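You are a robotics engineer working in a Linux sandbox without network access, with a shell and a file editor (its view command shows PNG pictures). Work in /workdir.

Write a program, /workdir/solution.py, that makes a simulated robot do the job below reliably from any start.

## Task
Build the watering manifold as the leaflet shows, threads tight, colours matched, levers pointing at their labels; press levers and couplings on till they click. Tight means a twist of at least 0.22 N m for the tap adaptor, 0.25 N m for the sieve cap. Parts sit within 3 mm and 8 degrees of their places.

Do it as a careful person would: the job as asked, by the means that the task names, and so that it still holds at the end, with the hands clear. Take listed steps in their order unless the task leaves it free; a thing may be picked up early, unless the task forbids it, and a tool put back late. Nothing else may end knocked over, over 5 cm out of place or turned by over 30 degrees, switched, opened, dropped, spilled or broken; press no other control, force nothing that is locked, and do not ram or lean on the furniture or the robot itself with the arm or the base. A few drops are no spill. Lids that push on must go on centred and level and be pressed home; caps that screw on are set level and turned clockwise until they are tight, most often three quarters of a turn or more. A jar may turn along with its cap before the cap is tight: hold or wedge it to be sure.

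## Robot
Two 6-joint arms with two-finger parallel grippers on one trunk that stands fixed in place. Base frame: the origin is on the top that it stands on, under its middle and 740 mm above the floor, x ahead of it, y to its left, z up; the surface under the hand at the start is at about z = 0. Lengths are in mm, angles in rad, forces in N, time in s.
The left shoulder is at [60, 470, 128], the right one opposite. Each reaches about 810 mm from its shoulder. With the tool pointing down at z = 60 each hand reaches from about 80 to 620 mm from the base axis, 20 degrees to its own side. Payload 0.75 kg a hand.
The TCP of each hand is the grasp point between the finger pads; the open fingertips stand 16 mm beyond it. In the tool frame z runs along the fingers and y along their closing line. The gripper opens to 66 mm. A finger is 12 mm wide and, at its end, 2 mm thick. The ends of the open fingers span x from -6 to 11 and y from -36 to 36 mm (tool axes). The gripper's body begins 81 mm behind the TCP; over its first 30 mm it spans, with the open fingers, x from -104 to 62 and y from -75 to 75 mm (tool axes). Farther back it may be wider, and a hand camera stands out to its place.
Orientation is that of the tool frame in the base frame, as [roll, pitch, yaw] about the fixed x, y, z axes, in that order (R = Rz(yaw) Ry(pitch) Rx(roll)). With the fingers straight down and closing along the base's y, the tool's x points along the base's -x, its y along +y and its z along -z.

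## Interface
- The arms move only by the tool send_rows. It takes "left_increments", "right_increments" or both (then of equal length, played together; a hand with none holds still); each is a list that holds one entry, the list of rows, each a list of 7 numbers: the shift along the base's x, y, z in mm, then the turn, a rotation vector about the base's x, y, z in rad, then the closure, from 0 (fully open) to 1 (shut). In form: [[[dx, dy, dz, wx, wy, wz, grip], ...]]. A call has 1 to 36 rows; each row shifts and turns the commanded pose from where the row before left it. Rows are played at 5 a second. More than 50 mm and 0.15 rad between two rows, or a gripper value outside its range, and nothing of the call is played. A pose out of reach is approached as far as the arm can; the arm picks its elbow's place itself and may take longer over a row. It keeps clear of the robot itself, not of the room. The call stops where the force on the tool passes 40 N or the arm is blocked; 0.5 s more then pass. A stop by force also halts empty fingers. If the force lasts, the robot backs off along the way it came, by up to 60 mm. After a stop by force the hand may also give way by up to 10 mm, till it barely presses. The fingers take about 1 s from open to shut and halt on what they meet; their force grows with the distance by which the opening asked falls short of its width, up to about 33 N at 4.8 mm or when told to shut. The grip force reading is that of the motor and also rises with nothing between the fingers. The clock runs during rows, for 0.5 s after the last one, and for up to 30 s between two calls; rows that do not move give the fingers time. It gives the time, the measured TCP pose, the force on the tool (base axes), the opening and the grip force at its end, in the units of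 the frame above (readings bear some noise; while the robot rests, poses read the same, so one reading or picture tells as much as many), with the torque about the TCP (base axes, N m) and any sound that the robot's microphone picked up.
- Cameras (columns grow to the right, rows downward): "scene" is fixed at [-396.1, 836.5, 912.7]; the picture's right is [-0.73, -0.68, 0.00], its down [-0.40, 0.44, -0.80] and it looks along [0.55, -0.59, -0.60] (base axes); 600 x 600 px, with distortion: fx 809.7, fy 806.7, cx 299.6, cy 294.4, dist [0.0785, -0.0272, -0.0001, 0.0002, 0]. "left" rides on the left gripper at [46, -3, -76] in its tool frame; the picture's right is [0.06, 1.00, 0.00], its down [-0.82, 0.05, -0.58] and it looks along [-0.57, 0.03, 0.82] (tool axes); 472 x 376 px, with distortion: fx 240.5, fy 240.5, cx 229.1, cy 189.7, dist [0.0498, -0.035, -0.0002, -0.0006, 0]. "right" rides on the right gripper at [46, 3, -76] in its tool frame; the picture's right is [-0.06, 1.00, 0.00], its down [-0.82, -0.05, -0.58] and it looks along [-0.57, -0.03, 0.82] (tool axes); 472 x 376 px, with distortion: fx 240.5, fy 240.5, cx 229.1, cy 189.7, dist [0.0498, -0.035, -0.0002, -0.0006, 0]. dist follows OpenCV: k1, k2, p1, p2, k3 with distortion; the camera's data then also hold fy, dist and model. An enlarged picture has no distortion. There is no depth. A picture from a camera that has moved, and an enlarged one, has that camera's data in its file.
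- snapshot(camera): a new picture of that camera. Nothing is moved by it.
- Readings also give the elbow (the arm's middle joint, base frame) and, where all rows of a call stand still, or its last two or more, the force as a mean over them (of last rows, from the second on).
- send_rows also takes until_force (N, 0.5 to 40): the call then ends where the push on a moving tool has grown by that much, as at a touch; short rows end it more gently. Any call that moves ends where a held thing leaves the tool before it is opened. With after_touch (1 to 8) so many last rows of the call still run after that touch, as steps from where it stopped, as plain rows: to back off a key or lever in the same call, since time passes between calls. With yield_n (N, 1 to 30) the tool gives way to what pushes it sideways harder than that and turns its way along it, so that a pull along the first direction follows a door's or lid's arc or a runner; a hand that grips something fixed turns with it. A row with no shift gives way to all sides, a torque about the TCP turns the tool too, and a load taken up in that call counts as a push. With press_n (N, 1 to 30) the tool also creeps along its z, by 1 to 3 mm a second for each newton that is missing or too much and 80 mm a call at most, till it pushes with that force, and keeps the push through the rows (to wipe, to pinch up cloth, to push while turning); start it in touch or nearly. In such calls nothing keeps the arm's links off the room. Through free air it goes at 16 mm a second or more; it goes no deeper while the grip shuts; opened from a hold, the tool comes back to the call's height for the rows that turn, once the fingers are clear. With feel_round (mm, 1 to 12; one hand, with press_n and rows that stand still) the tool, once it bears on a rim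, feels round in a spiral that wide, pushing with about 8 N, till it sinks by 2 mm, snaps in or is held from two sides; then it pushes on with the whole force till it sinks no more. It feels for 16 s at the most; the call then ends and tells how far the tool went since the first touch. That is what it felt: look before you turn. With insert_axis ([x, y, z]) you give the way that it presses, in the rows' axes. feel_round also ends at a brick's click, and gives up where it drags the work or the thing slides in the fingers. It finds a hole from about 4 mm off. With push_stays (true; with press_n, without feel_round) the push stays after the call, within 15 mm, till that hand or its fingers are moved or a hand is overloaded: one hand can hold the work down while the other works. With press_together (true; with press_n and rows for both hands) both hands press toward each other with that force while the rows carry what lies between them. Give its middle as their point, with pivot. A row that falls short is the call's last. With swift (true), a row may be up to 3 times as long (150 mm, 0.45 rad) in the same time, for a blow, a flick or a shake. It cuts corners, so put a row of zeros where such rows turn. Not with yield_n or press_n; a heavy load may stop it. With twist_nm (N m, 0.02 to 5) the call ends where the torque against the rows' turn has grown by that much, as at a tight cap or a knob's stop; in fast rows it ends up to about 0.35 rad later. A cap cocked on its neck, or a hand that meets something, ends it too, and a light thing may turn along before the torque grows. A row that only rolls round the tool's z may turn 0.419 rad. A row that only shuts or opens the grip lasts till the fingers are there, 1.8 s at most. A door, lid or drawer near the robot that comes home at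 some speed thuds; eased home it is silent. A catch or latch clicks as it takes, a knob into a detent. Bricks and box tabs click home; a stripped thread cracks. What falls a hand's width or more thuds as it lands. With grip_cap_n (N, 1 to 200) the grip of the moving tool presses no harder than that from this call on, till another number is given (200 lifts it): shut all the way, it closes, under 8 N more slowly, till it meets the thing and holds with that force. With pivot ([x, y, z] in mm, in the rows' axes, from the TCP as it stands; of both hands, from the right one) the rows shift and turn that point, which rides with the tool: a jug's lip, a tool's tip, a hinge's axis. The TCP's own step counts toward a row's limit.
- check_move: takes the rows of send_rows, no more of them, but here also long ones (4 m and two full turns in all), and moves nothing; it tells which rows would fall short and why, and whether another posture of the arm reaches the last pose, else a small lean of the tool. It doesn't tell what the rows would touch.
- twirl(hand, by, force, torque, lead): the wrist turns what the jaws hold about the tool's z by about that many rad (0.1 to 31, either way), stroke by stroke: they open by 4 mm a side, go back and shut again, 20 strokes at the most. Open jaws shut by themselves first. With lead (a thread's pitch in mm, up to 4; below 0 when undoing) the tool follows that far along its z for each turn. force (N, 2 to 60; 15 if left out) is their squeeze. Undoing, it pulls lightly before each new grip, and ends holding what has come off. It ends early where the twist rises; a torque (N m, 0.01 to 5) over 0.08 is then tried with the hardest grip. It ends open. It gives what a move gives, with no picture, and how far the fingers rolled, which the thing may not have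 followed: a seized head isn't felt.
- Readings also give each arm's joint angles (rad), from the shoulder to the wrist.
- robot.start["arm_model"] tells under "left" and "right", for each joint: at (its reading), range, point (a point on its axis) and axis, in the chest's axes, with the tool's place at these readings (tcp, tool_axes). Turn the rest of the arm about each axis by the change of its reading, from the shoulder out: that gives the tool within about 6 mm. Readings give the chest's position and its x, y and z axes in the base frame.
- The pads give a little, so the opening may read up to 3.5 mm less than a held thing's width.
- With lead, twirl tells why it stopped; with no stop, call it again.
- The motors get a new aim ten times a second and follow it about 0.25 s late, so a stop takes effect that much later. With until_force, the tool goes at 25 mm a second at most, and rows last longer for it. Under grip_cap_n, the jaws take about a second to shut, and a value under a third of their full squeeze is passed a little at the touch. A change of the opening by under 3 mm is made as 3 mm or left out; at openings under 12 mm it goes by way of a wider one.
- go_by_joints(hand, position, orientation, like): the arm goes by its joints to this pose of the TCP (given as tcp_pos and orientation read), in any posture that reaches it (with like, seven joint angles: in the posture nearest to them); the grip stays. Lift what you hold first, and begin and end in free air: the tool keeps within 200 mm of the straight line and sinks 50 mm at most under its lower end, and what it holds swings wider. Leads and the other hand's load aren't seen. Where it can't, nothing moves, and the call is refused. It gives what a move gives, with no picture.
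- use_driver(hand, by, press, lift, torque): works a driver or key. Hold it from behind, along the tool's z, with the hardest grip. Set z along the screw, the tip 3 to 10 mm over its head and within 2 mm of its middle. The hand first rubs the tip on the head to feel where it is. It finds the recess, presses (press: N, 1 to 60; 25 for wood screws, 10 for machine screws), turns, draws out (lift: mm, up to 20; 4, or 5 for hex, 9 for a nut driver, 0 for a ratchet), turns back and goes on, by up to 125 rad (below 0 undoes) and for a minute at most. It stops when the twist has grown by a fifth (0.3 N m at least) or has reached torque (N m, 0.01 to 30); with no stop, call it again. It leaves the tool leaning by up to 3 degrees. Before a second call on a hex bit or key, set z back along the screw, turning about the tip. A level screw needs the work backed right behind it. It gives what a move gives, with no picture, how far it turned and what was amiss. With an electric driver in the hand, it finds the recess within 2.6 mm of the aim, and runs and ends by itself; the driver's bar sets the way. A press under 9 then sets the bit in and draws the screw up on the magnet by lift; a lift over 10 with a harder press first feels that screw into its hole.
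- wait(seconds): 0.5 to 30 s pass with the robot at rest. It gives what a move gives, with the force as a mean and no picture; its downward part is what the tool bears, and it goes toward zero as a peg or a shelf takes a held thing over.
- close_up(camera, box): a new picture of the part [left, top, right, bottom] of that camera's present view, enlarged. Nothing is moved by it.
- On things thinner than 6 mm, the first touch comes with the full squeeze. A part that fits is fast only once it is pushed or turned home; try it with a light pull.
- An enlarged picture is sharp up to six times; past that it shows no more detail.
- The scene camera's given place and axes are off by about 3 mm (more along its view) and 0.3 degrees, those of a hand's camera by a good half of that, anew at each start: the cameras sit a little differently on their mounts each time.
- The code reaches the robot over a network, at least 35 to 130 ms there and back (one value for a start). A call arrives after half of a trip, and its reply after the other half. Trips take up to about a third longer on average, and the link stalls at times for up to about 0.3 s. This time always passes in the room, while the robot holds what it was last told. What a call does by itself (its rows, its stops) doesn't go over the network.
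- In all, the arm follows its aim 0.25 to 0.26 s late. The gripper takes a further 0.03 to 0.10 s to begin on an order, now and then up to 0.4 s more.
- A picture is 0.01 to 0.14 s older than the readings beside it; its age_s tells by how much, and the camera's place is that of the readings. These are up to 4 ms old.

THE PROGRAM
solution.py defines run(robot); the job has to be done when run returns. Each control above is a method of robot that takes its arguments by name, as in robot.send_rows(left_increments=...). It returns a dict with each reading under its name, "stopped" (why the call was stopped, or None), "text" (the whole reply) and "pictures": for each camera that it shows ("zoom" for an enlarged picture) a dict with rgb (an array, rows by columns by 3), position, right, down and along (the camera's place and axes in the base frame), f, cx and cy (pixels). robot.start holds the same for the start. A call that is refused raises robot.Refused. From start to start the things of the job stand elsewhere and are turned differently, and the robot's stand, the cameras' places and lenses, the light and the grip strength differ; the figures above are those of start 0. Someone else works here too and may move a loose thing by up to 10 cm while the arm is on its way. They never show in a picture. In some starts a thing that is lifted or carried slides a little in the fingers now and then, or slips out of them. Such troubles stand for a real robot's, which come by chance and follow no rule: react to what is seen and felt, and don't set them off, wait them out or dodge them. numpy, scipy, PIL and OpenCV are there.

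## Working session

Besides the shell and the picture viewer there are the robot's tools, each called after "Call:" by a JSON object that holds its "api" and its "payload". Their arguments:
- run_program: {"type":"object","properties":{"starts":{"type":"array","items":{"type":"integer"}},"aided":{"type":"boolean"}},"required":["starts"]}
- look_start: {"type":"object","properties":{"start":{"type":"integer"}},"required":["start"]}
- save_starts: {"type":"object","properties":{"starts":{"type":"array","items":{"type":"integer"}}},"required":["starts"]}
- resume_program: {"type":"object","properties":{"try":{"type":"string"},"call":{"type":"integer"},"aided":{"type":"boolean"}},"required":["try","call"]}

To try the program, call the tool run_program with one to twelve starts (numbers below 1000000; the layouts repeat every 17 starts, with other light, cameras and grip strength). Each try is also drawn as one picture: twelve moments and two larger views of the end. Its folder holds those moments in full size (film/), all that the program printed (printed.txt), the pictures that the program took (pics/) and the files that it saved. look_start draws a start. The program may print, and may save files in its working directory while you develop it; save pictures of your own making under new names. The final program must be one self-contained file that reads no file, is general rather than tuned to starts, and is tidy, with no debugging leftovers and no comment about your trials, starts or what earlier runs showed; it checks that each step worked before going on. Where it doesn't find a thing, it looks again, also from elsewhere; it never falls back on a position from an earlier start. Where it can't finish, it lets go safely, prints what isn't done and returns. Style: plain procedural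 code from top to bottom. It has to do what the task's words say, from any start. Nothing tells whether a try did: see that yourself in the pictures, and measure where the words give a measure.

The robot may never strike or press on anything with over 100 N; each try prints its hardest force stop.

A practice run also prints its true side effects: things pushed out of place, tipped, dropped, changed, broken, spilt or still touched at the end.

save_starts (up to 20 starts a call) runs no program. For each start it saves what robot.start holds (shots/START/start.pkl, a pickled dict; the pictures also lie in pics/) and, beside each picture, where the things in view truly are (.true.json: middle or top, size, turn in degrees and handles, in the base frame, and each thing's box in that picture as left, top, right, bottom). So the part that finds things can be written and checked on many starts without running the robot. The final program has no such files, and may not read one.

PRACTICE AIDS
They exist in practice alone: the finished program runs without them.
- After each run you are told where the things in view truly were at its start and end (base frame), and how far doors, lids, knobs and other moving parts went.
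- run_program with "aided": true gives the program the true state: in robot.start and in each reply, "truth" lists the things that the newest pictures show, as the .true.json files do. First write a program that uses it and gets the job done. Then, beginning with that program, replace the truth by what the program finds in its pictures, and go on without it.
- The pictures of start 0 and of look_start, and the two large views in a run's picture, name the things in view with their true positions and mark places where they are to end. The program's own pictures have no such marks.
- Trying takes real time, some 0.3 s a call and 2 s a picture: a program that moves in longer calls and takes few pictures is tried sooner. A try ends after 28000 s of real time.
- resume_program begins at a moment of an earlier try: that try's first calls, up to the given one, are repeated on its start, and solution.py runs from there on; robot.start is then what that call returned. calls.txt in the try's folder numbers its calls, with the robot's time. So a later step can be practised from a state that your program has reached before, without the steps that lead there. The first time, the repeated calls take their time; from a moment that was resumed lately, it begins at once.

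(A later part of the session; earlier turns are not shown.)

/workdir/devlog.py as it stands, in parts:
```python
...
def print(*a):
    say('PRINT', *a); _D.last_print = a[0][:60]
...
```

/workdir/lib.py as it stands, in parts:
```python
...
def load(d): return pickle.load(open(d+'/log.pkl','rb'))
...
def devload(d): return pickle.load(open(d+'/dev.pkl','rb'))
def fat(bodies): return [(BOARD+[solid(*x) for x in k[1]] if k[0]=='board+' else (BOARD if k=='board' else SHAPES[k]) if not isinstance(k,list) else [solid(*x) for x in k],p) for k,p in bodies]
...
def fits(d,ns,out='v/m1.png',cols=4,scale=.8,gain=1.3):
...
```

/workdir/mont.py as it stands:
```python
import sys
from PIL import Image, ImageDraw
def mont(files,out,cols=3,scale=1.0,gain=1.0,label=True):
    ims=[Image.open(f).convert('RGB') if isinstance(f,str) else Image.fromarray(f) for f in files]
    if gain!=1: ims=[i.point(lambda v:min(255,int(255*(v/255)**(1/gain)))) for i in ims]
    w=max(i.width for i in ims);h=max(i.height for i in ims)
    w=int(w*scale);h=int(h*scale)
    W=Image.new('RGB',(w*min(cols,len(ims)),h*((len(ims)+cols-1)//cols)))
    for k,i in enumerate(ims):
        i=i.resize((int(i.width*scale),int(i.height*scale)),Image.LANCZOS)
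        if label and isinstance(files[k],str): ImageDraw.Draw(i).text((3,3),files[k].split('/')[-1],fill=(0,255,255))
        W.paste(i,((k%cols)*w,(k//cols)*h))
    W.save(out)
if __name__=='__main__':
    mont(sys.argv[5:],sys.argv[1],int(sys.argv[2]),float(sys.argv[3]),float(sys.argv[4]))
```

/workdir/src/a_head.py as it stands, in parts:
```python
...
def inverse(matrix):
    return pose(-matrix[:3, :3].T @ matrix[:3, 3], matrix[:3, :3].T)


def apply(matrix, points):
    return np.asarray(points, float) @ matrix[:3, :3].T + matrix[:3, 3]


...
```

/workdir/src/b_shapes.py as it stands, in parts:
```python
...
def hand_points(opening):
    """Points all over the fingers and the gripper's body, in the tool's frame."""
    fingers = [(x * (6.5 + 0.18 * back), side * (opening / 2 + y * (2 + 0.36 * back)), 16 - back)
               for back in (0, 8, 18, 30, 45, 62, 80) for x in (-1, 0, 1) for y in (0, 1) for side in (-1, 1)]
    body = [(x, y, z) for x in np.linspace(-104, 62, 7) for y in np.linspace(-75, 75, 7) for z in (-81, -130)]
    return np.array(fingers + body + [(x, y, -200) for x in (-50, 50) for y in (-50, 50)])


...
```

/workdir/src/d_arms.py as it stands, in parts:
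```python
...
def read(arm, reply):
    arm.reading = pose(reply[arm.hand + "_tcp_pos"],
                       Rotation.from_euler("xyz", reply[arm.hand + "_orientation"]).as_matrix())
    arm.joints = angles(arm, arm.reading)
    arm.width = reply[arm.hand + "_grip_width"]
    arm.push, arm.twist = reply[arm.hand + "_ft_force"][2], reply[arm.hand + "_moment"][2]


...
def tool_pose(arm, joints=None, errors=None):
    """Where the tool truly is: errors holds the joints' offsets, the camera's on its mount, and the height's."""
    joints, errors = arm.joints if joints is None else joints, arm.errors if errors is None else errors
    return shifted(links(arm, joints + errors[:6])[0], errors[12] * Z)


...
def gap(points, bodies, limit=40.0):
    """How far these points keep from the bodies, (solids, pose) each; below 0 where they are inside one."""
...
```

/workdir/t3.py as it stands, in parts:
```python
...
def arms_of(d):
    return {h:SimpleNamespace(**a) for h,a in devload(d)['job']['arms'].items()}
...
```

```bash
cd /workdir && cat lib.py ed.py t.py t3.py p1.py
```

```text
import glob,os,pickle
for _f in sorted(glob.glob('/workdir/src/*.py')): exec(compile(open(_f).read(),_f,'exec'))
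np.set_printoptions(precision=3,suppress=True,linewidth=170)
from mont import mont
if os.path.exists('v/m1.png'): os.remove('v/m1.png')
def load(d): return pickle.load(open(d+'/log.pkl','rb'))
def show(view,items,sc=1):
    im=np.clip(view['rgb'],0,255).astype(np.uint8).copy()
    if sc!=1: im=cv2.resize(im,None,fx=sc,fy=sc,interpolation=cv2.INTER_CUBIC)
    for P,col in items:
        if len(P)==0: continue
        for u in (project(view,P)+.5)*sc-.5:
            if abs(u).max()<4000: cv2.circle(im,(int(u[0]*8),int(u[1]*8)),7,col,-1,cv2.LINE_AA,3)
    return im
def devload(d): return pickle.load(open(d+'/dev.pkl','rb'))
def fat(bodies): return [(BOARD+[solid(*x) for x in k[1]] if k[0]=='board+' else (BOARD if k=='board' else SHAPES[k]) if not isinstance(k,list) else [solid(*x) for x in k],p) for k,p in bodies]
def getview(d,log,n):
    p=dict(log[n][2]['pictures']['zoom']);t=log[n][3];p['rgb']=cv2.imread(picfile(d,log,n))[:,:,::-1].copy()
    v=make_view(p,t['level']);v.update(camera=t['camera'],hand=fat(t['hand']),eye=t['eye'],name=t['name'],n=n,bodies=fat(t['bodies']));return v
def drawfit(v,solids,place,others,im=None,text=''):
    P,N,C,O=outline(v,solids,place,others)
    ok=np.zeros(len(P),bool)
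    if len(P): off,ok=find_edges(v,project(v,P),N,C,2.);ok&=abs(off)<1.5
    im=show(v if im is None else {**v,'rgb':im},[(P[ok],(0,255,0)),(P[~ok],(255,0,255))])
    if text: cv2.putText(im,text,(3,14),0,.5,(0,255,255),1)
    return im
def drawcover(v,im,bodies,col=(0,255,255)):
    cs,_=cv2.findContours(cover(v,bodies).astype(np.uint8),cv2.RETR_LIST,cv2.CHAIN_APPROX_NONE);cv2.drawContours(im,cs,-1,col,1);return im
import json,re
def truths(s):
    out=[]
    for f in glob.glob(f'/workdir/shots/{s%17}/pics/*.true.json'):
        for t in json.load(open(f))['things']:
            if not any(length(np.array(t['centre'])-o['centre'])<5 for o in out): out.append(t)
    return out
def cmp_parts(d):
    s=int(d.split('start')[1]);D=devload(d);T=truths(s)
    for key,pl,f in D['job']['parts']:
        m=middle_of(SHAPES[key],pl);t=min(T,key=lambda t:length(m-t['centre']))
        print(key,m.round(1),t['name'],(m-t['centre']).round(1), 'yaw',round(np.degrees(heading(pl[:3,2] if key[0]=='coupling' else pl[:3,0]))),t['yaw'])
def sheet(d,pick,out='v/m1.png',cols=6,scale=.53):
    log=load(d);D=devload(d);ims=[]
    for k,n,spot,(key,pl,sc),t in [x for x in D['notes'] if x[0]=='identify']:
        if not pick(n,spot,key,sc): continue
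        v=getview(d,log,n);tx=f'{n} {key and key[0]} {sc:.2f} {spot[:2].round()} {t:.1f}s'
        im=drawfit(v,SHAPES[key],pl,v['hand']+v['bodies'],text=tx) if key else drawfit(v,[],np.eye(4),[],text=tx)
        ims.append(drawcover(v,im,v['hand']))
    mont(ims,out,cols,scale,1.2)

def picfile(d,log,n):
    if os.path.exists(f'{d}/p{n:04d}.jpg'): return f'{d}/p{n:04d}.jpg'
    F=sorted(glob.glob(d+'/pics/*_zoom.png'),key=lambda f:int(os.path.basename(f).split('_')[0]));K=[i for i,e in enumerate(log) if e[0]=='close_up']
    return F[len(F)-len(K)+K.index(n)]
def refine(make,g,names,cases,passes=3,prior=3.):
    """cases: dicts view, place, others, spread, about"""
    g=dict(g)
    for it in range(passes):
        S=make(g);D=[make({**g,n:g[n]+.05}) for n in names];A=np.eye(len(names))/prior**2;b=np.zeros(len(names));sh=[]
        for c in cases:
            v=c['view'];c['place'],s,_=fit(v,S,c['place'],c['others'],c['spread'],c.get('about'));sh.append(s);c['share']=s
            P,N,C,O=outline(v,S,c['place'],c['others'])
            if len(P)<12 or s<.3: continue
            u=project(v,P);off,ok=find_edges(v,u,N,C,4. if it<passes-1 else 3.)
            def sup(S,pl):
                r=np.zeros(len(P))
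                for o in np.unique(O):
                    q=apply(pl,S[o]['points']);r[O==o]=(N[O==o]@project(v,q).T).max(1)
                return r
            r0=sup(S,c['place']);ok&=abs(r0-(u*N).sum(1))<.5
            J=np.array([(sup(d,c['place'])-r0)/.05 for d in D]).T
            ab=c.get('about',c['place'])
            K=np.array([(sup(S,ab@pose(e[:3],turn(e[3:]))@inverse(ab)@c['place'])-r0)/1e-3 for e in np.eye(6)*1e-3]).T
            w=ok/(1+(off/1.5)**2)
            H=K.T@(K*w[:,None])+np.diag(np.maximum(c['spread'],1e-5)**-2.);JK=J.T@(K*w[:,None])
            A+=J.T@(J*w[:,None])-JK@np.linalg.solve(H,JK.T);b+=J.T@(w*off)-JK@np.linalg.solve(H,K.T@(w*off))
        d=np.linalg.solve(A,b)
        for n,e in zip(names,d): g[n]=round(float(g[n]+np.clip(e,-1.5,1.5)),2)
        print('share',np.mean(sh).round(3),'step',abs(d).max().round(2))
    return g
def fits(d,ns,out='v/m1.png',cols=4,scale=.8,gain=1.3):
    log=load(d);D=devload(d);ims=[]
    for n in ns:
        v=getview(d,log,n);F=[f for f in D['fits'] if f['n']==n];im=v['rgb'].astype(np.uint8)
        last={}
        for f in F: last[str(f['key'])[:30]]=f
        for f in last.values(): im=drawfit(v,fat([(f['key'],0)])[0][0],f['place'],fat(f['others']),im)
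        cv2.putText(im,f"{n} "+' '.join('%.2f'%f['share'] for f in last.values()),(3,14),0,.5,(0,255,255),1)
        im=drawcover(v,im,v['hand'])
        ims.append(cv2.resize(im,(376,376)) if im.shape[0]==600 else im)
    mont(ims,out,cols,scale,gain)
def sub(f,a,b,n=1):
    f='/workdir/src/'+f if not f.startswith('/') else f
    s=open(f).read(); assert s.count(a)>=1,(f,a); open(f,'w').write(s.replace(a,b) if n==0 else s.replace(a,b,n))
def func(f,name,new):
    import re
    f='/workdir/src/'+f
    s=open(f).read(); m=re.search(r'^def %s\(.*?(?=^\S|\Z)'%name,s,re.S|re.M)
    m=re.search(r'^def %s\([^\n]*\n(?:(?:[ \t]+[^\n]*)?\n)*'%name,s,re.M); assert m,name
    tail='\n\n' if m.end()<len(s) and new else ''
    open(f,'w').write(s[:m.start()]+(new.strip('\n')+'\n' if new else '')+tail+s[m.end():])
from lib import *
import sys
d=sys.argv[1];a,b=int(sys.argv[2]),int(sys.argv[3])
log=load(d)
for n in range(a,b):
    name,kw,r,_=log[n]
    if name!='send_rows': print(n,name);continue
    h=[k for k in kw if 'incre' in k][0].split('_')[0]
    R=np.array(kw[h+'_increments'][0])
    print(n,'t%.1f'%r['time'],len(R),'sum',R[:,:3].sum(0).round(1),R[:,3:6].sum(0).round(3),'g%.2f'%R[-1,6],'pos',r[h+'_tcp_pos'],'q',np.array(r[h+'_joint angles'])[[0,1,3,4,5,6]],'F',r[h+'_ft_force'],'Mz',r[h+'_moment'][2],'w',r[h+'_grip_width'],r['stopped'] or '')
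from lib import *
import sys
# true tool path of calls a..b relative to the last one
def arms_of(d):
    return {h:SimpleNamespace(**a) for h,a in devload(d)['job']['arms'].items()}
def trace(d,a,b):
    log=load(d);A=arms_of(d)
    for n in range(a,b):
        name,kw,r,_=log[n]
        if name!='send_rows': continue
        h=[k for k in kw if 'incre' in k][0].split('_')[0];R=np.array(kw[h+'_increments'][0]);read(A[h],r)
        print(n,len(R),R[:,:3].sum(0).round(1),tool_pose(A[h])[:3,3].round(1),(A[h].joints[:5]*1000).round(),r[h+'_ft_force'],r[h+'_grip_width'],r.get('heard',''))
if __name__=='__main__': trace(sys.argv[1],int(sys.argv[2]),int(sys.argv[3]))
from lib import *
import sys,time
def mkjob(d):
    log=load(d);D=devload(d);robot=SimpleNamespace(start=log[0][2])
    arms={h:make_arm(robot,h) for h in HANDS}
    for h in HANDS: arms[h].errors=D['job']['arms'][h]['errors']
    S={'post':POST,'left':ARM_FOOT,'right':ARM_FOOT,'board':BOARD,'leaflet':LEAFLET,'pot':POT,'tray':TRAY}
    job=SimpleNamespace(robot=robot,arms=arms,fixtures={k:(S[k],v) for k,v in D['job']['fixtures'].items()},parts=[],needed=dict(COUNTS),lost=None)
    for k,p,s in D['job']['parts']: note_part(job,k,p,1.)
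    return job
import lib
lib.search_everywhere=lambda *a:None
def fake(s):
    st=pickle.load(open(f'shots/{s}/start.pkl','rb'));robot=SimpleNamespace(start=st)
    arms={h:make_arm(robot,h) for h in HANDS}
    fixtures = {"post": (POST, pose()), **{hand: (ARM_FOOT, pose(arm.shoulder * [1, 1, 0])) for hand, arm in arms.items()}}
    job=SimpleNamespace(robot=robot,arms=arms,fixtures=fixtures,parts=[],needed=dict(COUNTS),lost=None)
    v=make_view(st['pictures']['scene']);v['hand']=[]
    pl,sc=locate([v],BOARD_MARKS,np.arange(290,380,3),np.arange(-160,100,3),[0.]);fixtures['board']=(BOARD,pl)
    find_bystanders(job,[v])
    for t in truths(s):
        w=t['name'].split();kind=w[-1];key=(kind,w[0] if kind in PRESSED else 'plain')
        if key not in COUNTS: continue
        ax=turn(Z*np.radians(t['yaw']))
        if kind=='coupling': ax=ax@turn(Y*np.pi/2)
        if kind=='lever': ax=ax@turn(Z*np.pi/2)
        note_part(job,key,resting(SHAPES[key],ax,np.array(t['centre'])),1.)
    return job
if __name__=='__main__':
  for d in sys.argv[1:]:
    job=fake(int(d)) if d.isdigit() else mkjob(d);print(d,job.fixtures['board'][1][:3,3],missing(job))
    for seat in list_seats(job):
        t=time.time()
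        try:
            part=choose(job,seat);o=[seat.name,part.place[:2,3].round(),{h[0]:v for h,v in seat.leans.items()}]
            for _ in range(6):
                w=direct_way(job,part,part.place,seat)
                if w: o+=['direct',w[0].hand];break
                arm,g,pl=plan_move(job,part,seat);part.place=pl;o+=[arm.hand,pl[:2,3].round(),tips_left(pl)]
            forget(job,part);job.needed[seat.key]-=1
            solids, board = job.fixtures["board"]
            job.fixtures["board"] = (solids + [solid(body["colour"], body["points"] + (*seat.spot, seat.home)) for body in part.solids], board)
            print(*o,'%.1fs'%(time.time()-t))
        except Trouble as e: print(seat.name,e)
```

```bash
cd /workdir && grep -n "===== coupling" runs/019_start5/say.txt | head -3; awk '/===== coupling/{f=1} f' runs/019_start5/say.txt | cut -c1-220 | head -150
```

```text
193:[1310 1571s] choose ===== coupling of the blue outlet [ 354.31 -377.78   13.91] {'left': [-0.25, 0.25], 'right': [0.0, -0.25, 0.25]}
203:[1351 1630s] choose ===== coupling of the blue outlet [123.52  33.67  14.94] {'left': [-0.25, 0.25], 'right': [0.0, -0.25, 0.25]}
207:[1366 1651s] choose ===== coupling of the blue outlet [122.35  16.88  14.67] {'left': [-0.25, 0.25], 'right': [0.0, -0.25, 0.25]}
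[1310 1571s] choose ===== coupling of the blue outlet [ 354.31 -377.78   13.91] {'left': [-0.25, 0.25], 'right': [0.0, -0.25, 0.25]}
[1310 1571s] plan_move right [125.08  52.03  15.1 ] tips 1 q [1.41 0.7  1.17 0.04 1.27 1.42]
[1321 1589s] pick right [ 354.66 -376.72   15.  ] w 29.0 q [0.28 0.1  2.16 0.04 0.88 0.32]
[1323 1590s] look_in_hand   True [14.49 -0.19 10.71] [-1.    0.01  0.  ] 0.96
[1325 1595s] look_in_hand   True [14.5  -0.78 11.87] [-1.    0.01  0.  ] 0.79
[1331 1601s] sink   h -1.4 [-233.74   47.6    13.67] off [0.28 0.92] 11.5
[1334 1605s] put_down [125.08  52.03  15.1 ]
[1334 1605s] plan_move left [125.03  74.96   0.03] tips 0 q [-1.73  0.24  2.41  1.86  0.69 -2.52]
[1342 1621s] PRINT coupling of the blue outlet: the fingers closed to 0.0 mm on the coupling
[1351 1630s] recover []
[1351 1630s] choose ===== coupling of the blue outlet [123.52  33.67  14.94] {'left': [-0.25, 0.25], 'right': [0.0, -0.25, 0.25]}
[1351 1630s] plan_move left [99.98 49.96  0.03] tips 0 q [-1.19  0.27  2.34 -1.83  0.66  2.48]
[1358 1643s] PRINT coupling of the blue outlet: the fingers closed to 0.0 mm on the coupling
[1366 1651s] recover []
[1366 1651s] choose ===== coupling of the blue outlet [122.35  16.88  14.67] {'left': [-0.25, 0.25], 'right': [0.0, -0.25, 0.25]}
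[1366 1651s] plan_move left [99.95 50.    0.03] tips 0 q [-1.12  0.66  1.58 -0.77  1.48  2.35]
[1373 1664s] PRINT coupling of the blue outlet: the fingers closed to 0.0 mm on the coupling
[1381 1672s] recover []
[1381 1672s] choose ===== coupling of the blue outlet [121.87  -1.75  15.27] {'left': [-0.25, 0.25], 'right': [0.0, -0.25, 0.25]}
[1381 1672s] plan_move left [125.    50.01   0.01] tips 0 q [-1.14  0.28  2.33 -1.84  0.65  2.48]
[1388 1685s] PRINT coupling of the blue outlet: the fingers closed to 20.5 mm on the coupling
[1397 1698s] recover []
[1397 1698s] choose ===== coupling of the blue outlet [113.6   -3.46  14.58] {'left': [-0.25, 0.25], 'right': [0.0, -0.25, 0.25]}
[1397 1698s] plan_move left [124.99  49.97   0.02] tips 0 q [-1.14  0.28  2.33 -1.82  0.66  2.47]
[1405 1713s] pick left [114.14  -3.48  14.5 ] w 27.8 q [-1.16  0.69  1.34 -0.59  1.42 -1.02]
[1407 1714s] look_in_hand   True [14.82  0.93 30.65] [-0.79 -0.02 -0.61] 0.7
[1409 1720s] look_in_hand   True [14.39  0.34 29.85] [-0.8  -0.02 -0.6 ] 0.68
[1414 1726s] sink   h -0.1 [-234.48   41.4     0.13] off [-0.25 -2.64] 8.9
[1417 1730s] put_down [124.99  49.97   0.02]
[1428 1744s] pick left [123.29  47.26  -0.35] w 28.3 q [-1.31  0.4   1.75 -0.26  1.04 -1.41]
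[1430 1746s] look_in_hand   True [-2.98  0.31 23.73] [ 0.23  0.01 -0.97] 0.75
[1432 1749s] look_in_hand   True [-3.27  0.34 23.4 ] [ 0.23  0.01 -0.97] 0.68
[1434 1750s] look_in_hand   True [-3.25  0.42 23.19] [ 0.23  0.01 -0.97] 0.7
[1435 1750s] sight_seat   [-0.47  0.23 -0.1 ] 0.67
[1447 1763s] sink   h 0.8 [ -0.4  -31.52  81.67] off [-0.09  0.79] 6.9
[1460 1778s] sink   h 0.6  off [1.2 0.8] 6.8
[1466 1785s] press_home [0.9, 2.0, 6.8, 8.9, 15.0, (18.1, 'snap'), 6.3, 1.2]
[1467 1785s] sight_seat   [-0.55  0.03  0.16] 0.72
[1468 1785s] sight_seated coupling of the blue outlet [ 0.1   0.59 -0.55] [0.01 0.01 0.01] 0.94
[1468 1785s] choose ===== coupling of the yellow outlet [ 187.78 -115.94   14.9 ] {'left': [0.0, -0.25, 0.25], 'right': [-0.25, 0.25]}
[1468 1785s] plan_move right [ 99.98 -24.98   0.02] tips 0 q [ 1.15  0.36  2.16  1.59  0.75 -2.39]
[1479 1802s] pick right [ 192.73 -115.67   15.9 ] w 28.8 q [0.82 0.35 1.98 0.79 1.1  0.86]
[1481 1803s] look_in_hand   True [10.54 -0.59 17.78] [-0.79  0.   -0.61] 0.87
[1483 1810s] look_in_hand   False [10.54 -0.59 17.78] [-0.79  0.   -0.61] 0.55
[1489 1817s] sink   h -1.2 [-258.71  -28.13   -1.04] off [0.4  2.02] 9.3
[1492 1820s] put_down [ 99.98 -24.98   0.02]
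[1499 1832s] pick right [ 97.8  -22.34  -0.21] w 28.1 q [1.36 0.45 1.67 0.33 1.04 1.41]
[1501 1833s] look_in_hand   True [-3.96 -0.18 21.55] [ 0.24 -0.   -0.97] 0.75
[1503 1836s] look_in_hand   True [-4.8  -0.41 21.55] [ 0.24 -0.   -0.97] 0.79
[1505 1837s] look_in_hand   True [-4.42 -0.32 21.75] [ 0.24 -0.   -0.97] 0.76
[1506 1837s] sight_seat   [ 0.1  -0.13  0.46] 0.78
[1522 1854s] sink   h -0.3 [ 0.71 32.81 81.21] off [0.38 0.14] 5.1
[1533 1866s] sink   h 2.1  off [-0.41  0.44] 9.4
[1539 1873s] press_home [5.1, 4.7, 9.4, 11.7, 19.8, (17.6, 'snap'), 4.6, 1.4]
[1540 1873s] sight_seat   [-0.04 -0.12  0.55] 0.77
[1541 1873s] sight_seated coupling of the yellow outlet [ 0.34 -0.16 -1.23] [ 0.    0.   -0.01] 0.88
[1541 1873s] choose ===== coupling of the orange outlet [185.93  -5.77  15.53] {'right': [0.0, -0.25, 0.25]}
[1541 1873s] plan_move left [125.02   1.    15.1 ] tips 1 q [-1.41  0.54  1.48  0.03  1.14 -1.37]
[1552 1891s] pick left [188.65  -5.4   15.37] w 28.8 q [-1.32  0.64  1.3   0.03  1.22  0.29]
[1554 1892s] look_in_hand   True [14.24 -0.11  9.62] [-1.    0.   -0.01] 0.95
[1556 1897s] look_in_hand   True [14.28  0.13  9.95] [-1.    0.   -0.01] 0.99
[1560 1901s] sink   h -0.1 [-234.26   -4.94   14.99] off [-0.24 -0.51] 7.9
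[1563 1906s] put_down [125.02   1.    15.1 ]
[1563 1906s] plan_move left [200.05  -0.05   0.04] tips 0 q [-1.5   0.39  2.11  1.86  0.55 -2.33]
[1570 1915s] PRINT coupling of the orange outlet: the fingers closed to 21.4 mm on the coupling
[1578 1928s] recover []
[1578 1928s] choose ===== coupling of the orange outlet [124.27  -4.16  15.46] {'right': [0.0, -0.25, 0.25]}
[1578 1928s] plan_move left [200.01  -0.01   0.01] tips 0 q [-1.5   0.39  2.11  1.86  0.55 -2.33]
[1584 1941s]    !! stopped in row 5 (left hand): the force on the tool passed its limit at 49 N (the readings are from after the stop); the commanded pose is now the measured one
[1584 1941s] PRINT coupling of the orange outlet: the left arm stopped: stopped in row 5 (left hand): the force on the tool passed its limit at 49 N (the readings are from after the stop); the commanded pose is now the m
[1587 1944s] recover []
[1587 1944s] choose ===== coupling of the orange outlet [125.    -3.58  14.79] {'right': [0.0, -0.25, 0.25]}
[1587 1944s] plan_move left [200.01  -0.01   0.01] tips 0 q [-1.5   0.39  2.11  1.87  0.55 -2.33]
[1592 1950s]    !! stopped in row 5 (left hand): the force on the tool passed its limit at 50 N (the readings are from after the stop); the commanded pose is now the measured one
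[1592 1950s] PRINT coupling of the orange outlet: the left arm stopped: stopped in row 5 (left hand): the force on the tool passed its limit at 50 N (the readings are from after the stop); the commanded pose is now the m
[1595 1954s] recover []
[1595 1954s] choose ===== coupling of the orange outlet [124.88  -2.8   14.86] {'right': [0.0, -0.25, 0.25]}
[1595 1954s] plan_move left [200.01  -0.01   0.01] tips 0 q [-1.49  0.39  2.11  1.88  0.55 -2.33]
[1602 1963s] PRINT coupling of the orange outlet: the fingers closed to 0.0 mm on the coupling
[1610 1976s] recover []
[1610 1976s] choose ===== coupling of the orange outlet [122.88 -20.14  15.41] {'right': [0.0, -0.25, 0.25]}
[1610 1976s] plan_move left [200.   0.   0.] tips 0 q [-1.51  0.4   2.1   1.82  0.57 -2.31]
[1618 1991s] PRINT coupling of the orange outlet: the fingers closed to 0.0 mm on the coupling
[1626 2004s] recover []
[1626 2004s] choose ===== coupling of the orange outlet [122.09 -18.94  16.29] {'right': [0.0, -0.25, 0.25]}
[1626 2004s] plan_move left [199.98   0.03   0.02] tips 0 q [-1.5   0.39  2.1   1.84  0.56 -2.31]
[1630 2015s]    !! stopped in row 5 (left hand): the force on the tool passed its limit at 49 N (the readings are from after the stop); the commanded pose is now the measured one
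[1630 2015s] PRINT coupling of the orange outlet: the left arm stopped: stopped in row 5 (left hand): the force on the tool passed its limit at 49 N (the readings are from after the stop); the commanded pose is now the m
[1633 2019s] recover []
[1633 2019s] choose ===== coupling of the orange outlet [122.76 -18.07  15.13] {'right': [0.0, -0.25, 0.25]}
[1633 2019s] plan_move left [199.98   0.03   0.02] tips 0 q [-1.5   0.39  2.1   1.84  0.56 -2.32]
[1640 2027s] PRINT coupling of the orange outlet: the fingers closed to 0.0 mm on the coupling
[1648 2039s] recover []
[1648 2039s] choose ===== coupling of the orange outlet [121.8  -15.    15.82] {'right': [0.0, -0.25, 0.25]}
[1648 2039s] plan_move left [199.97   0.03   0.03] tips 0 q [-1.49  0.39  2.12  1.9   0.54 -2.34]
[1656 2054s] PRINT coupling of the orange outlet: the fingers closed to 0.0 mm on the coupling
[1658 2060s] PRINT Not done: coupling of the orange outlet, coupling of the red outlet
[1658 2060s] end; cpu 98
```

```bash
cd /workdir && export OMP_NUM_THREADS=1 && python3 t.py runs/019_start5 1334 1352 | cut -c1-220; python3 t3.py runs/019_start5 1334 1345; python3 t3.py runs/019_start5 1578 1586;  python3 -c "
from lib import *
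d='runs/019_start5'
log=load(d)
print([n for n in list(range(1334,1352))+list(range(1563,1585)) if log[n][0]=='close_up'])
fits(d,[n for n in list(range(1334,1343))+list(range(1563,1585)) if log[n][0]=='close_up'][:12])
"
```

```text
1334 t1604.6 4 sum [ 0.2  2.4 54.8] [ 0.024 -0.003  0.004] g0.36 pos [137.4, 48.6, 63.1] q [1.408 0.665 1.122 0.04  1.358 1.438] F [0.2, 0.2, -2.9] Mz -0.01 w 41.9 
1335 t1611.4 21 sum [ 160.3 -518.5  203.9] [-0.009 -0.064  0.107] g0.36 pos [300.4, -461.7, 288.2] q [ 0.002 -0.382  1.754  0.038  1.754 -0.058] F [1.7, -0.2, 2.0] Mz -0.01 w 41.9 
1336 t1615.4 17 sum [-118.1 -422.9 -209.3] [ 0.03   0.662 -0.167] g0.36 pos [188.1, 54.6, 81.1] q [1.054 0.595 1.325 0.49  1.651 0.89 ] F [0.1, -1.2, 1.1] Mz -0.05 w 42.1 
1337 close_up
1338 t1617.0 4 sum [-25.4   0.1 -34.8] [-0.013  0.01   0.006] g0.36 pos [162.9, 54.5, 45.8] q [1.093 0.602 1.445 0.525 1.515 0.855] F [0.7, -0.6, 2.1] Mz -0.04 w 42.1 
1339 close_up
1340 t1618.5 3 sum [-14.    1.8 -18. ] [ 0.003  0.003 -0.004] g0.36 pos [159.4, 53.0, 36.1] q [1.101 0.593 1.487 0.531 1.447 0.85 ] F [4.7, -2.4, 16.3] Mz 0.09 w 42.1 
1341 t1619.8 3 sum [-4.9  0.5 -6.3] [-0.  0. -0.] g0.36 pos [159.5, 51.2, 34.5] q [1.103 0.59  1.494 0.531 1.429 0.857] F [4.0, -0.9, 22.4] Mz 0.23 w 42.1 
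1342 t1621.2 1 sum [0. 0. 0.] [ 0. -0. -0.] g1.00 pos [157.0, 48.3, 39.2] q [1.096 0.586 1.496 0.569 1.433 0.833] F [5.5, -1.9, 20.0] Mz 0.13 w 0.0 
1343 t1622.6 1 sum [0. 0. 0.] [ 0. -0. -0.] g0.36 pos [157.6, 50.9, 35.3] q [1.105 0.588 1.496 0.538 1.429 0.848] F [3.0, -0.5, 21.3] Mz 0.18 w 42.1 
1344 t1623.8 3 sum [13.2 -6.3 15.9] [-0.038 -0.027  0.029] g0.36 pos [157.5, 50.6, 35.2] q [1.105 0.588 1.496 0.538 1.429 0.848] F [1.6, -1.3, 4.2] Mz -0.07 w 42.1 
1345 t1624.6 1 sum [-0. -0.  0.] [-0.  0. -0.] g0.36 pos [157.5, 50.6, 35.2] q [1.105 0.588 1.496 0.538 1.429 0.848] F [0.6, -0.8, 2.9] Mz -0.08 w 42.1 
1346 t1626.0 4 sum [29.7 -2.3 44.8] [-0.018 -0.014  0.007] g0.36 pos [181.7, 51.5, 66.4] q [1.059 0.579 1.4   0.518 1.55  0.869] F [1.0, 0.2, -2.5] Mz 0.06 w 41.9 
1347 t1629.7 15 sum [-42.9  72.4 199.7] [-0.395 -0.58  -1.214] g0.36 pos [144.7, 115.2, 274.3] q [ 1.347  0.037  1.372 -0.021  1.744  0.007] F [1.6, -4.5, 1.8] Mz 0.01 w 41.9 
1348 close_up
1349 close_up
1350 close_up
1351 close_up
1334 4 [ 0.2  2.4 54.8] [139.3  51.1  59.8] [1408.  664. 1123.   39. 1357.] [0.2, 0.2, -2.9] 41.9 
1335 21 [ 160.3 -518.5  203.9] [ 304.5 -466.7  287.1] [   4. -383. 1755.   38. 1754.] [1.7, -0.2, 2.0] 41.9 
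1336 17 [-118.1 -422.9 -209.3] [188.3  49.3  81.8] [-1054.   593.  1326.  -490.  1652.] [0.1, -1.2, 1.1] 42.1 
1338 4 [-25.4   0.1 -34.8] [163.4  49.1  46.5] [-1092.   598.  1450.  -525.  1513.] [0.7, -0.6, 2.1] 42.1 
1340 3 [-14.    1.8 -18. ] [160.1  47.6  36.9] [-1101.   589.  1492.  -530.  1446.] [4.7, -2.4, 16.3] 42.1 
1341 3 [-4.9  0.5 -6.3] [160.2  45.9  35.3] [-1103.   587.  1497.  -529.  1428.] [4.0, -0.9, 22.4] 42.1 
1342 1 [0. 0. 0.] [157.9  42.9  40.1] [-1096.   583.  1500.  -567.  1431.] [5.5, -1.9, 20.0] 0.0 
1343 1 [0. 0. 0.] [158.3  45.5  36.1] [-1104.   586.  1499.  -537.  1430.] [3.0, -0.5, 21.3] 42.1 
1344 3 [13.2 -6.3 15.9] [158.2  45.2  36. ] [-1105.   587.  1499.  -538.  1428.] [1.6, -1.3, 4.2] 42.1 
1579 15 [ 161.2 -389.2   10.9] [ 304.2 -470.9  283.3] [ -15. -382. 1767.   40. 1749.] [2.4, -0.7, 1.6] 42.1 
1580 18 [-112.  -472.9 -204.7] [190.   -5.7  92.8] [-1095.   734.  1031.  -533.  1723.] [-4.5, 6.3, 14.3] 42.3 
1582 4 [-24.    0.9 -32. ] [190.7 -10.3  84.3] [-1098.   693.  1118.  -526.  1602.] [4.5, 1.1, 36.3] 42.3 
1584 5 [-13.7   0.6 -17.3] [189.9 -11.8  80.5] [-1102.   674.  1159.  -524.  1549.] [-2.4, 5.0, -0.7] 42.3 
1585 3 [ 0.  0. -0.] [189.7 -12.2  81.3] [-1103.   674.  1156.  -524.  1551.] [-1.3, 2.5, 0.3] 42.3 
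[1337, 1339, 1348, 1349, 1350, 1351, 1565, 1567, 1577, 1578, 1581, 1583]
```

View /workdir/v/m1.png

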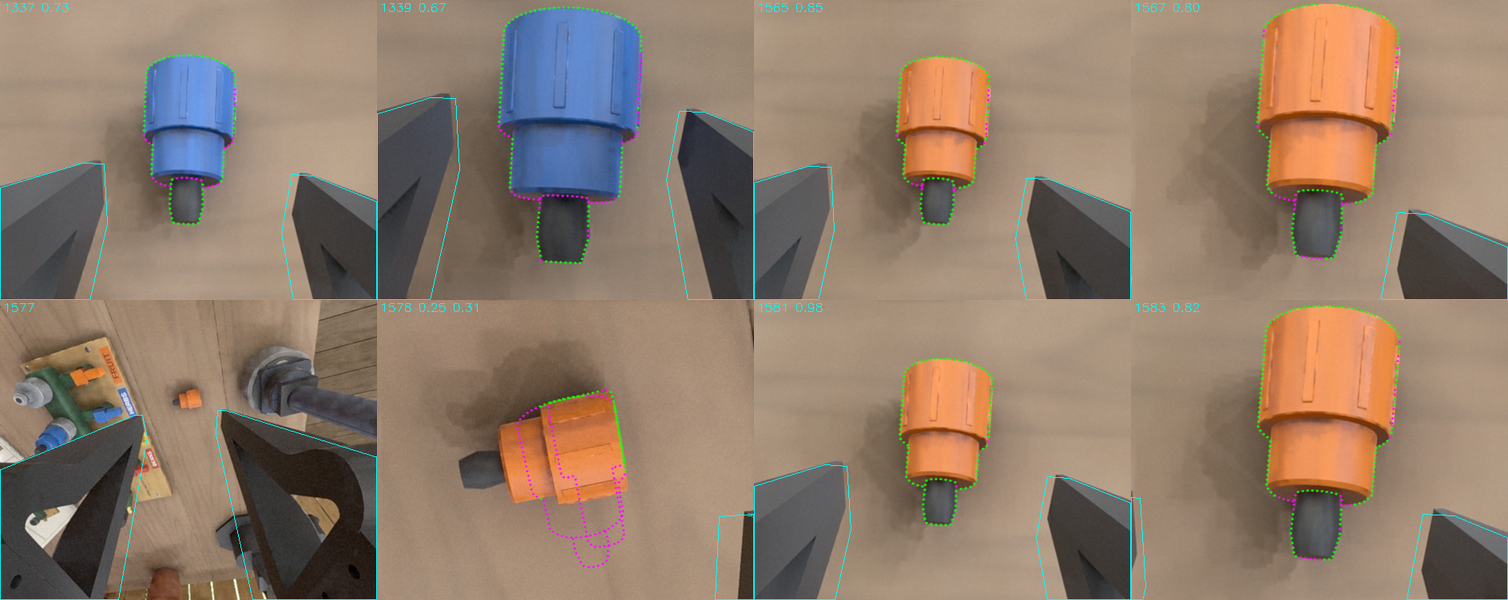

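```bash
cd /workdir && ls runs/019_start5 runs/019_start5/film | head -60; ls runs/019_start5/pics | sed 's/.*_//' | sort | uniq -c; ls runs/019_start5/pics | tail -12
```

```text
runs/019_start5:
calls.txt
dev.pkl
film
film.png
log.pkl
pics
printed.txt
say.txt
solution.py

runs/019_start5/film:
00_0s.png
01_49s.png
02_100s.png
03_206s.png
04_323s.png
05_493s.png
06_723s.png
07_894s.png
08_1100s.png
09_1424s.png
10_1755s.png
11_2061s.png
      1 left.json
      1 left.png
      1 right.json
      1 right.png
      1 scene.json
      1 scene.png
    280 zoom.json
    280 zoom.png
857_zoom.json
857_zoom.png
858_zoom.json
858_zoom.png
989_zoom.json
989_zoom.png
990_zoom.json
990_zoom.png
993_zoom.json
993_zoom.png
995_zoom.json
995_zoom.png
```

```bash
cd /workdir && python3 -c "
import cv2,numpy as np
ims=[cv2.imread('runs/019_start5/film/'+f) for f in ['07_894s.png','08_1100s.png','09_1424s.png','10_1755s.png']]
print([i.shape for i in ims])
cv2.imwrite('v/m1.png',np.vstack([np.hstack(ims[:2]),np.hstack(ims[2:])]))
"
```

```text
[(400, 640, 3), (400, 640, 3), (400, 640, 3), (400, 640, 3)]
```

View /workdir/v/m1.png

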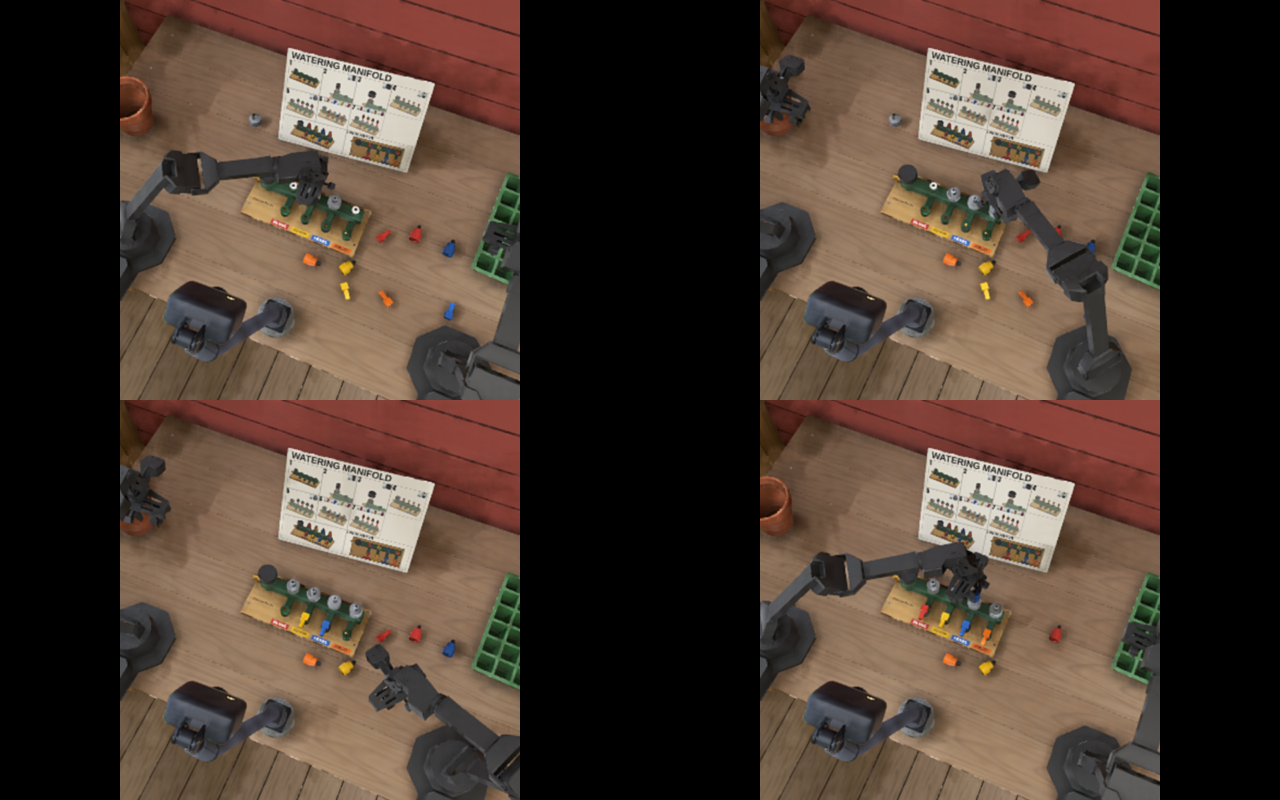

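```bash
cd /workdir && export OMP_NUM_THREADS=1 && cat m5.py; ls runs | tail -20; python3 -c "
from lib import *
from t3 import arms_of
d='runs/019_start5'
log=load(d);A=arms_of(d)
for n,pic in ((1340,1339),(1580,1581),(1582,1581)):
    read(A['left'],log[n][2]);T=tool_pose(A['left']);B=fat(log[pic][3]['bodies'])
    B=[b for b in B if len(b[0])>5]
    P=np.array([(x,y,z) for x in np.arange(-104,63,4) for y in np.arange(-75,76,5) for z in (-81,-90,-100,-111,-120,-130)])
    print(n,'sparse',gap(apply(T,hand_points(42)),B),'dense',gap(apply(T,P),B))
    g=np.array([gap(apply(T,p[None]),B) for p in P[(P[:,0]<-70)]]);Q=P[P[:,0]<-70][g<1.5];print(Q.min(0),Q.max(0)) if len(Q) else 0
"
```

```text
def main(robot):
    mode = {1020: 0, 476: 1, 4707: 2, 1038: 3, 1046: 4, 1688: 5, 2258: 6, 4667: 7, 1818: 8, 2985: 9, 1140: 10, 1807: 11, 1410: 12, 1928: 13, 2305: 14, 3973: 15, 1196: 16}[int(abs(robot.start['left_tcp_pos'][1]) * 10)]
    arms = {h: make_arm(robot, h) for h in HANDS}; arm = arms['left']; job = SimpleNamespace(robot=robot, arms=arms, parts=[], fixtures={})
    dither = mode in (1, 2, 4); q2only = mode in (2,); steady = mode in (3, 4)
    def creep(job, arm, goal, touching=False, least=0.0025, only=False):
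        change = joints_for(arm, goal) - arm.joints
        change[:3] *= abs(change[:3]) > least
        J = links(arm, arm.joints)[1]
        if only:
            change[:] = 0; change[1] = (goal[2, 3] - tool_pose(arm)[2, 3]) / J[1, 2]
        rest = goal[:3, 3] - tool_pose(arm, arm.joints + change)[:3, 3]
        change[3:5] += np.linalg.lstsq(J[3:5].T, rest, rcond=None)[0]
        follow(job, arm, [tool_pose(arm, arm.joints + change + np.eye(6)[5] * d) for d in (0.03 * dither, 0)], touching)
    globals()['creep'] = creep
    rng = np.random.default_rng(0)
    travel(job, arm, pose((330, 200, 200), DOWN))
    for p in ((358, 5, 140), (340, 80, 140), (300, 180, 140)):
        E, N = [], []
        for k in range(14):
            goal = pose(p + rng.normal(0, 3, 3) * [1, 1, 1] - [3, -3, 0], DOWN)
            move(job, arm, shifted(goal, 22 * Z + rng.normal(0, 1, 3))); move(job, arm, shifted(goal, 12 * Z)); n = robot.n
            if steady:
                for h in (9.5, 7, 4.5, 2.5): creep(job, arm, shifted(goal, h * Z))
            else:
                move(job, arm, shifted(goal, 3 * Z)); settle(job, arm, shifted(goal, 3 * Z), 0.4, 2)
            e = []
            for h in (0.5, -2):
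                creep(job, arm, shifted(goal, h * Z), False, only=q2only); e.append((tool_pose(arm)[:3, 3] - shifted(goal, h * Z)[:3, 3]) @ turn(Z * arm.joints[0]))
            E += e; N.append(robot.n - n)
        E = np.array(E); say(mode, p, 'mean', E.mean(0), 'std', E.std(0), 'lateral rms %.2f max %.2f' % (np.sqrt((E[:, :2] ** 2).sum(1).mean()), np.linalg.norm(E[:, :2], axis=1).max()), 'calls %.1f' % np.mean(N))
015_start0
015_start1
015_start13
015_start3
015_start6
015_start9
016_start0
017_start0
017_start3
018_start0
018_start1
018_start2
018_start3
018_start4
019_start1
019_start11
019_start2
019_start5
019_start6
019_start9
1340 sparse -4.982270529608073 dense -6.176188399614816
[-104  -75  -90] [-84  70 -81]
1580 sparse 3.7047126159924346 dense 3.578918110277442
1582 sparse 4.783438907586358 dense 4.222140081327829
```

```bash
cd /workdir && export OMP_NUM_THREADS=1 && sed -n '/\[4[4-9][0-9] /p' runs/019_start1/say.txt | cut -c1-330; grep -h "check_move" -r runs/*/calls.txt | head -3; grep -l check_move *.py
```

```text
[446 517s] sink   h -0.4 [  0.97 -96.8   53.53] off [ 0.19 -0.26] 6.8
[450 520s] sight_seat   [0.79 0.89 0.16] 0.86
[451 520s] sight_seated valve of the orange outlet [-0.01 -0.04  0.24] [-0. -0. -0.] 0.94
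[451 520s] choose ===== adaptor of the red outlet [177.73 373.33   2.01] {'left': [0.0], 'right': [0.0]}
[457 529s]    !! left hand out of reach, approached as far as the arm can: row 2 (row 2: the arm would meet the robot's body; short by 7.0 mm and 0.0 rad)
[457 529s] PRINT adaptor of the red outlet: the left arm stopped: out of reach
[460 532s] recover []
[460 532s] choose ===== adaptor of the red outlet [177.06 373.62   2.73] {'left': [0.0], 'right': [0.0]}
[466 537s]    !! left hand out of reach, approached as far as the arm can: row 1 (row 1: the arm would meet the robot's body; short by 5.0 mm and 0.0 rad)
[466 537s] PRINT adaptor of the red outlet: the left arm stopped: out of reach
[469 541s] recover []
[469 541s] choose ===== adaptor of the red outlet [176.83 373.54   3.24] {'left': [0.0], 'right': [0.0]}
[475 546s]    !! left hand out of reach, approached as far as the arm can: row 1 (row 1: the arm would meet the robot's body; short by 5.0 mm and 0.017 rad)
[475 546s] PRINT adaptor of the red outlet: the left arm stopped: out of reach
[478 550s] recover []
[478 550s] choose ===== adaptor of the red outlet [177.06 373.33   3.13] {'left': [0.0], 'right': [0.0]}
[484 555s]    !! left hand out of reach, approached as far as the arm can: row 1 (row 1: the arm would meet the robot's body; short by 6.0 mm and 0.0 rad)
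[484 555s] PRINT adaptor of the red outlet: the left arm stopped: out of reach
[487 558s] recover []
[487 558s] choose ===== adaptor of the red outlet [177.14 373.43   2.89] {'left': [0.0], 'right': [0.0]}
[494 565s] pick left [177.16 373.36   3.01] w 36.6 q [-0.68 -0.42  2.74 -0.01  0.88  0.21]
[496 566s] look_in_hand   True [-0.16  0.61 22.39] [ 0.01 -0.01 -1.  ] 0.97
[498 570s] look_in_hand   True [-0.54  0.84 22.46] [ 0.01 -0.01 -1.  ] 0.92
3 3.6 s check_move
4 3.6 s check_move
5 3.7 s check_move
```

```bash
cd /workdir && export OMP_NUM_THREADS=1 && python3 -c "
from lib import *
from t3 import arms_of
d='runs/019_start5'
log=load(d);A=arms_of(d);D=devload(d);B=D['job']['fixtures']['board']
print(B[:3,3])
for n in (1340,1341,1580,1582,1584,1590,1592,1628,1630):
    if log[n][0]!='send_rows': continue
    read(A['left'],log[n][2]);T=tool_pose(A['left'])
    print(n,T[:3,3],A['left'].push,log[n][2]['left_elbow'],log[n][2]['left_moment'],log[n][2]['left_ft_force'])
    for name,p in (('blue nip',(0,-32.5,131)),('yel nip',(0,32.5,131)),('red ad',(0,97.5,101)),('cap',(-27,177,101)),('yl lever',(-101,32.5,51)),('yl hub',(-75,32.5,51))):
        print('   ',name,apply(inverse(T)@B,p).round())
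"; grep -h -A3 "check_move" runs/*/calls.txt | head -3; grep -l check_move runs/*/calls.txt
```

```text
[359.075   5.404   0.   ]
1340 [160.056  47.639  36.861] 16.3 [157.9, 275.9, 343.9] [0.03, -2.17, 0.09] [4.7, -2.4, 16.3]
    blue nip [-108.  -66. -195.]
    yel nip [-104.   -1. -194.]
    red ad [-119.   64. -169.]
    cap [ -93.  142. -152.]
    yl lever [-71.  -5. -70.]
    yl hub [-92.  -4. -85.]
1341 [160.201  45.855  35.293] 22.4 [158.0, 277.2, 344.0] [0.06, -2.94, 0.23] [4.0, -0.9, 22.4]
    blue nip [-108.  -67. -194.]
    yel nip [-105.   -2. -194.]
    red ad [-120.   63. -170.]
    cap [ -95.  142. -153.]
    yl lever [-70.  -4. -70.]
    yl hub [-91.  -3. -85.]
1580 [190.045  -5.68   92.761] 14.3 [173.0, 250.8, 310.0] [-0.39, -2.31, 0.68] [-4.5, 6.3, 14.3]
    blue nip [-112.  -18. -132.]
    yel nip [-111.   47. -131.]
    red ad [-128.  112. -107.]
    cap [-106.  191.  -89.]
    yl lever [-79.  45.  -7.]
    yl hub [-100.   46.  -22.]
1582 [190.711 -10.295  84.337] 36.3 [168.1, 257.9, 320.0] [-0.83, -5.73, 1.1] [4.5, 1.1, 36.3]
    blue nip [-113.  -19. -133.]
    yel nip [-111.   46. -136.]
    red ad [-125.  113. -115.]
    cap [ -99.  192. -103.]
    yl lever [-72.  51. -13.]
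    yl hub [-94.  51. -28.]
1584 [189.931 -11.786  80.503] -0.7 [165.9, 260.9, 324.0] [-0.08, -0.01, 0.08] [-2.4, 5.0, -0.7]
    blue nip [-115.  -20. -133.]
    yel nip [-111.   45. -139.]
    red ad [-124.  113. -119.]
    cap [ -97.  192. -110.]
    yl lever [-70.  53. -17.]
    yl hub [-92.  53. -31.]
1590 [190.453 -14.083  82.286] 39.2 [168.0, 256.8, 320.0] [-0.8, -6.08, 1.08] [4.4, 1.4, 39.2]
    blue nip [-114.  -16. -133.]
    yel nip [-111.   48. -137.]
    red ad [-125.  115. -117.]
    cap [ -99.  195. -107.]
    yl lever [-71.  54. -15.]
    yl hub [-93.  54. -29.]
1592 [189.675 -16.567  78.66 ] -0.1 [166.0, 259.0, 323.1] [-0.07, -0.02, 0.08] [-0.4, 0.9, -0.1]
    blue nip [-115.  -17. -134.]
    yel nip [-112.   48. -140.]
    red ad [-124.  116. -121.]
    cap [ -98.  195. -114.]
    yl lever [-70.  57. -19.]
    yl hub [-91.  57. -33.]
1628 [197.313 -21.903 104.643] 29.7 [175.1, 247.0, 302.8] [-0.47, -4.66, 1.72] [-2.6, 4.4, 29.7]
    blue nip [-115.  -12. -116.]
    yel nip [-117.   53. -118.]
    red ad [-137.  118.  -96.]
    cap [-118.  198.  -82.]
    yl lever [-83.  57.   6.]
    yl hub [-104.   56.   -9.]
1630 [197.743 -24.425  98.076] -0.8 [171.0, 254.2, 314.2] [-0.06, -0.05, 0.05] [-1.2, 2.0, -0.8]
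    blue nip [-116.  -12. -116.]
    yel nip [-116.   53. -122.]
    red ad [-132.  119. -103.]
    cap [-109.  200.  -95.]
    yl lever [-76.  63.   0.]
    yl hub [-98.  62. -14.]
3 3.6 s check_move
4 3.6 s check_move
5 3.7 s check_move
runs/016_start0/calls.txt
```

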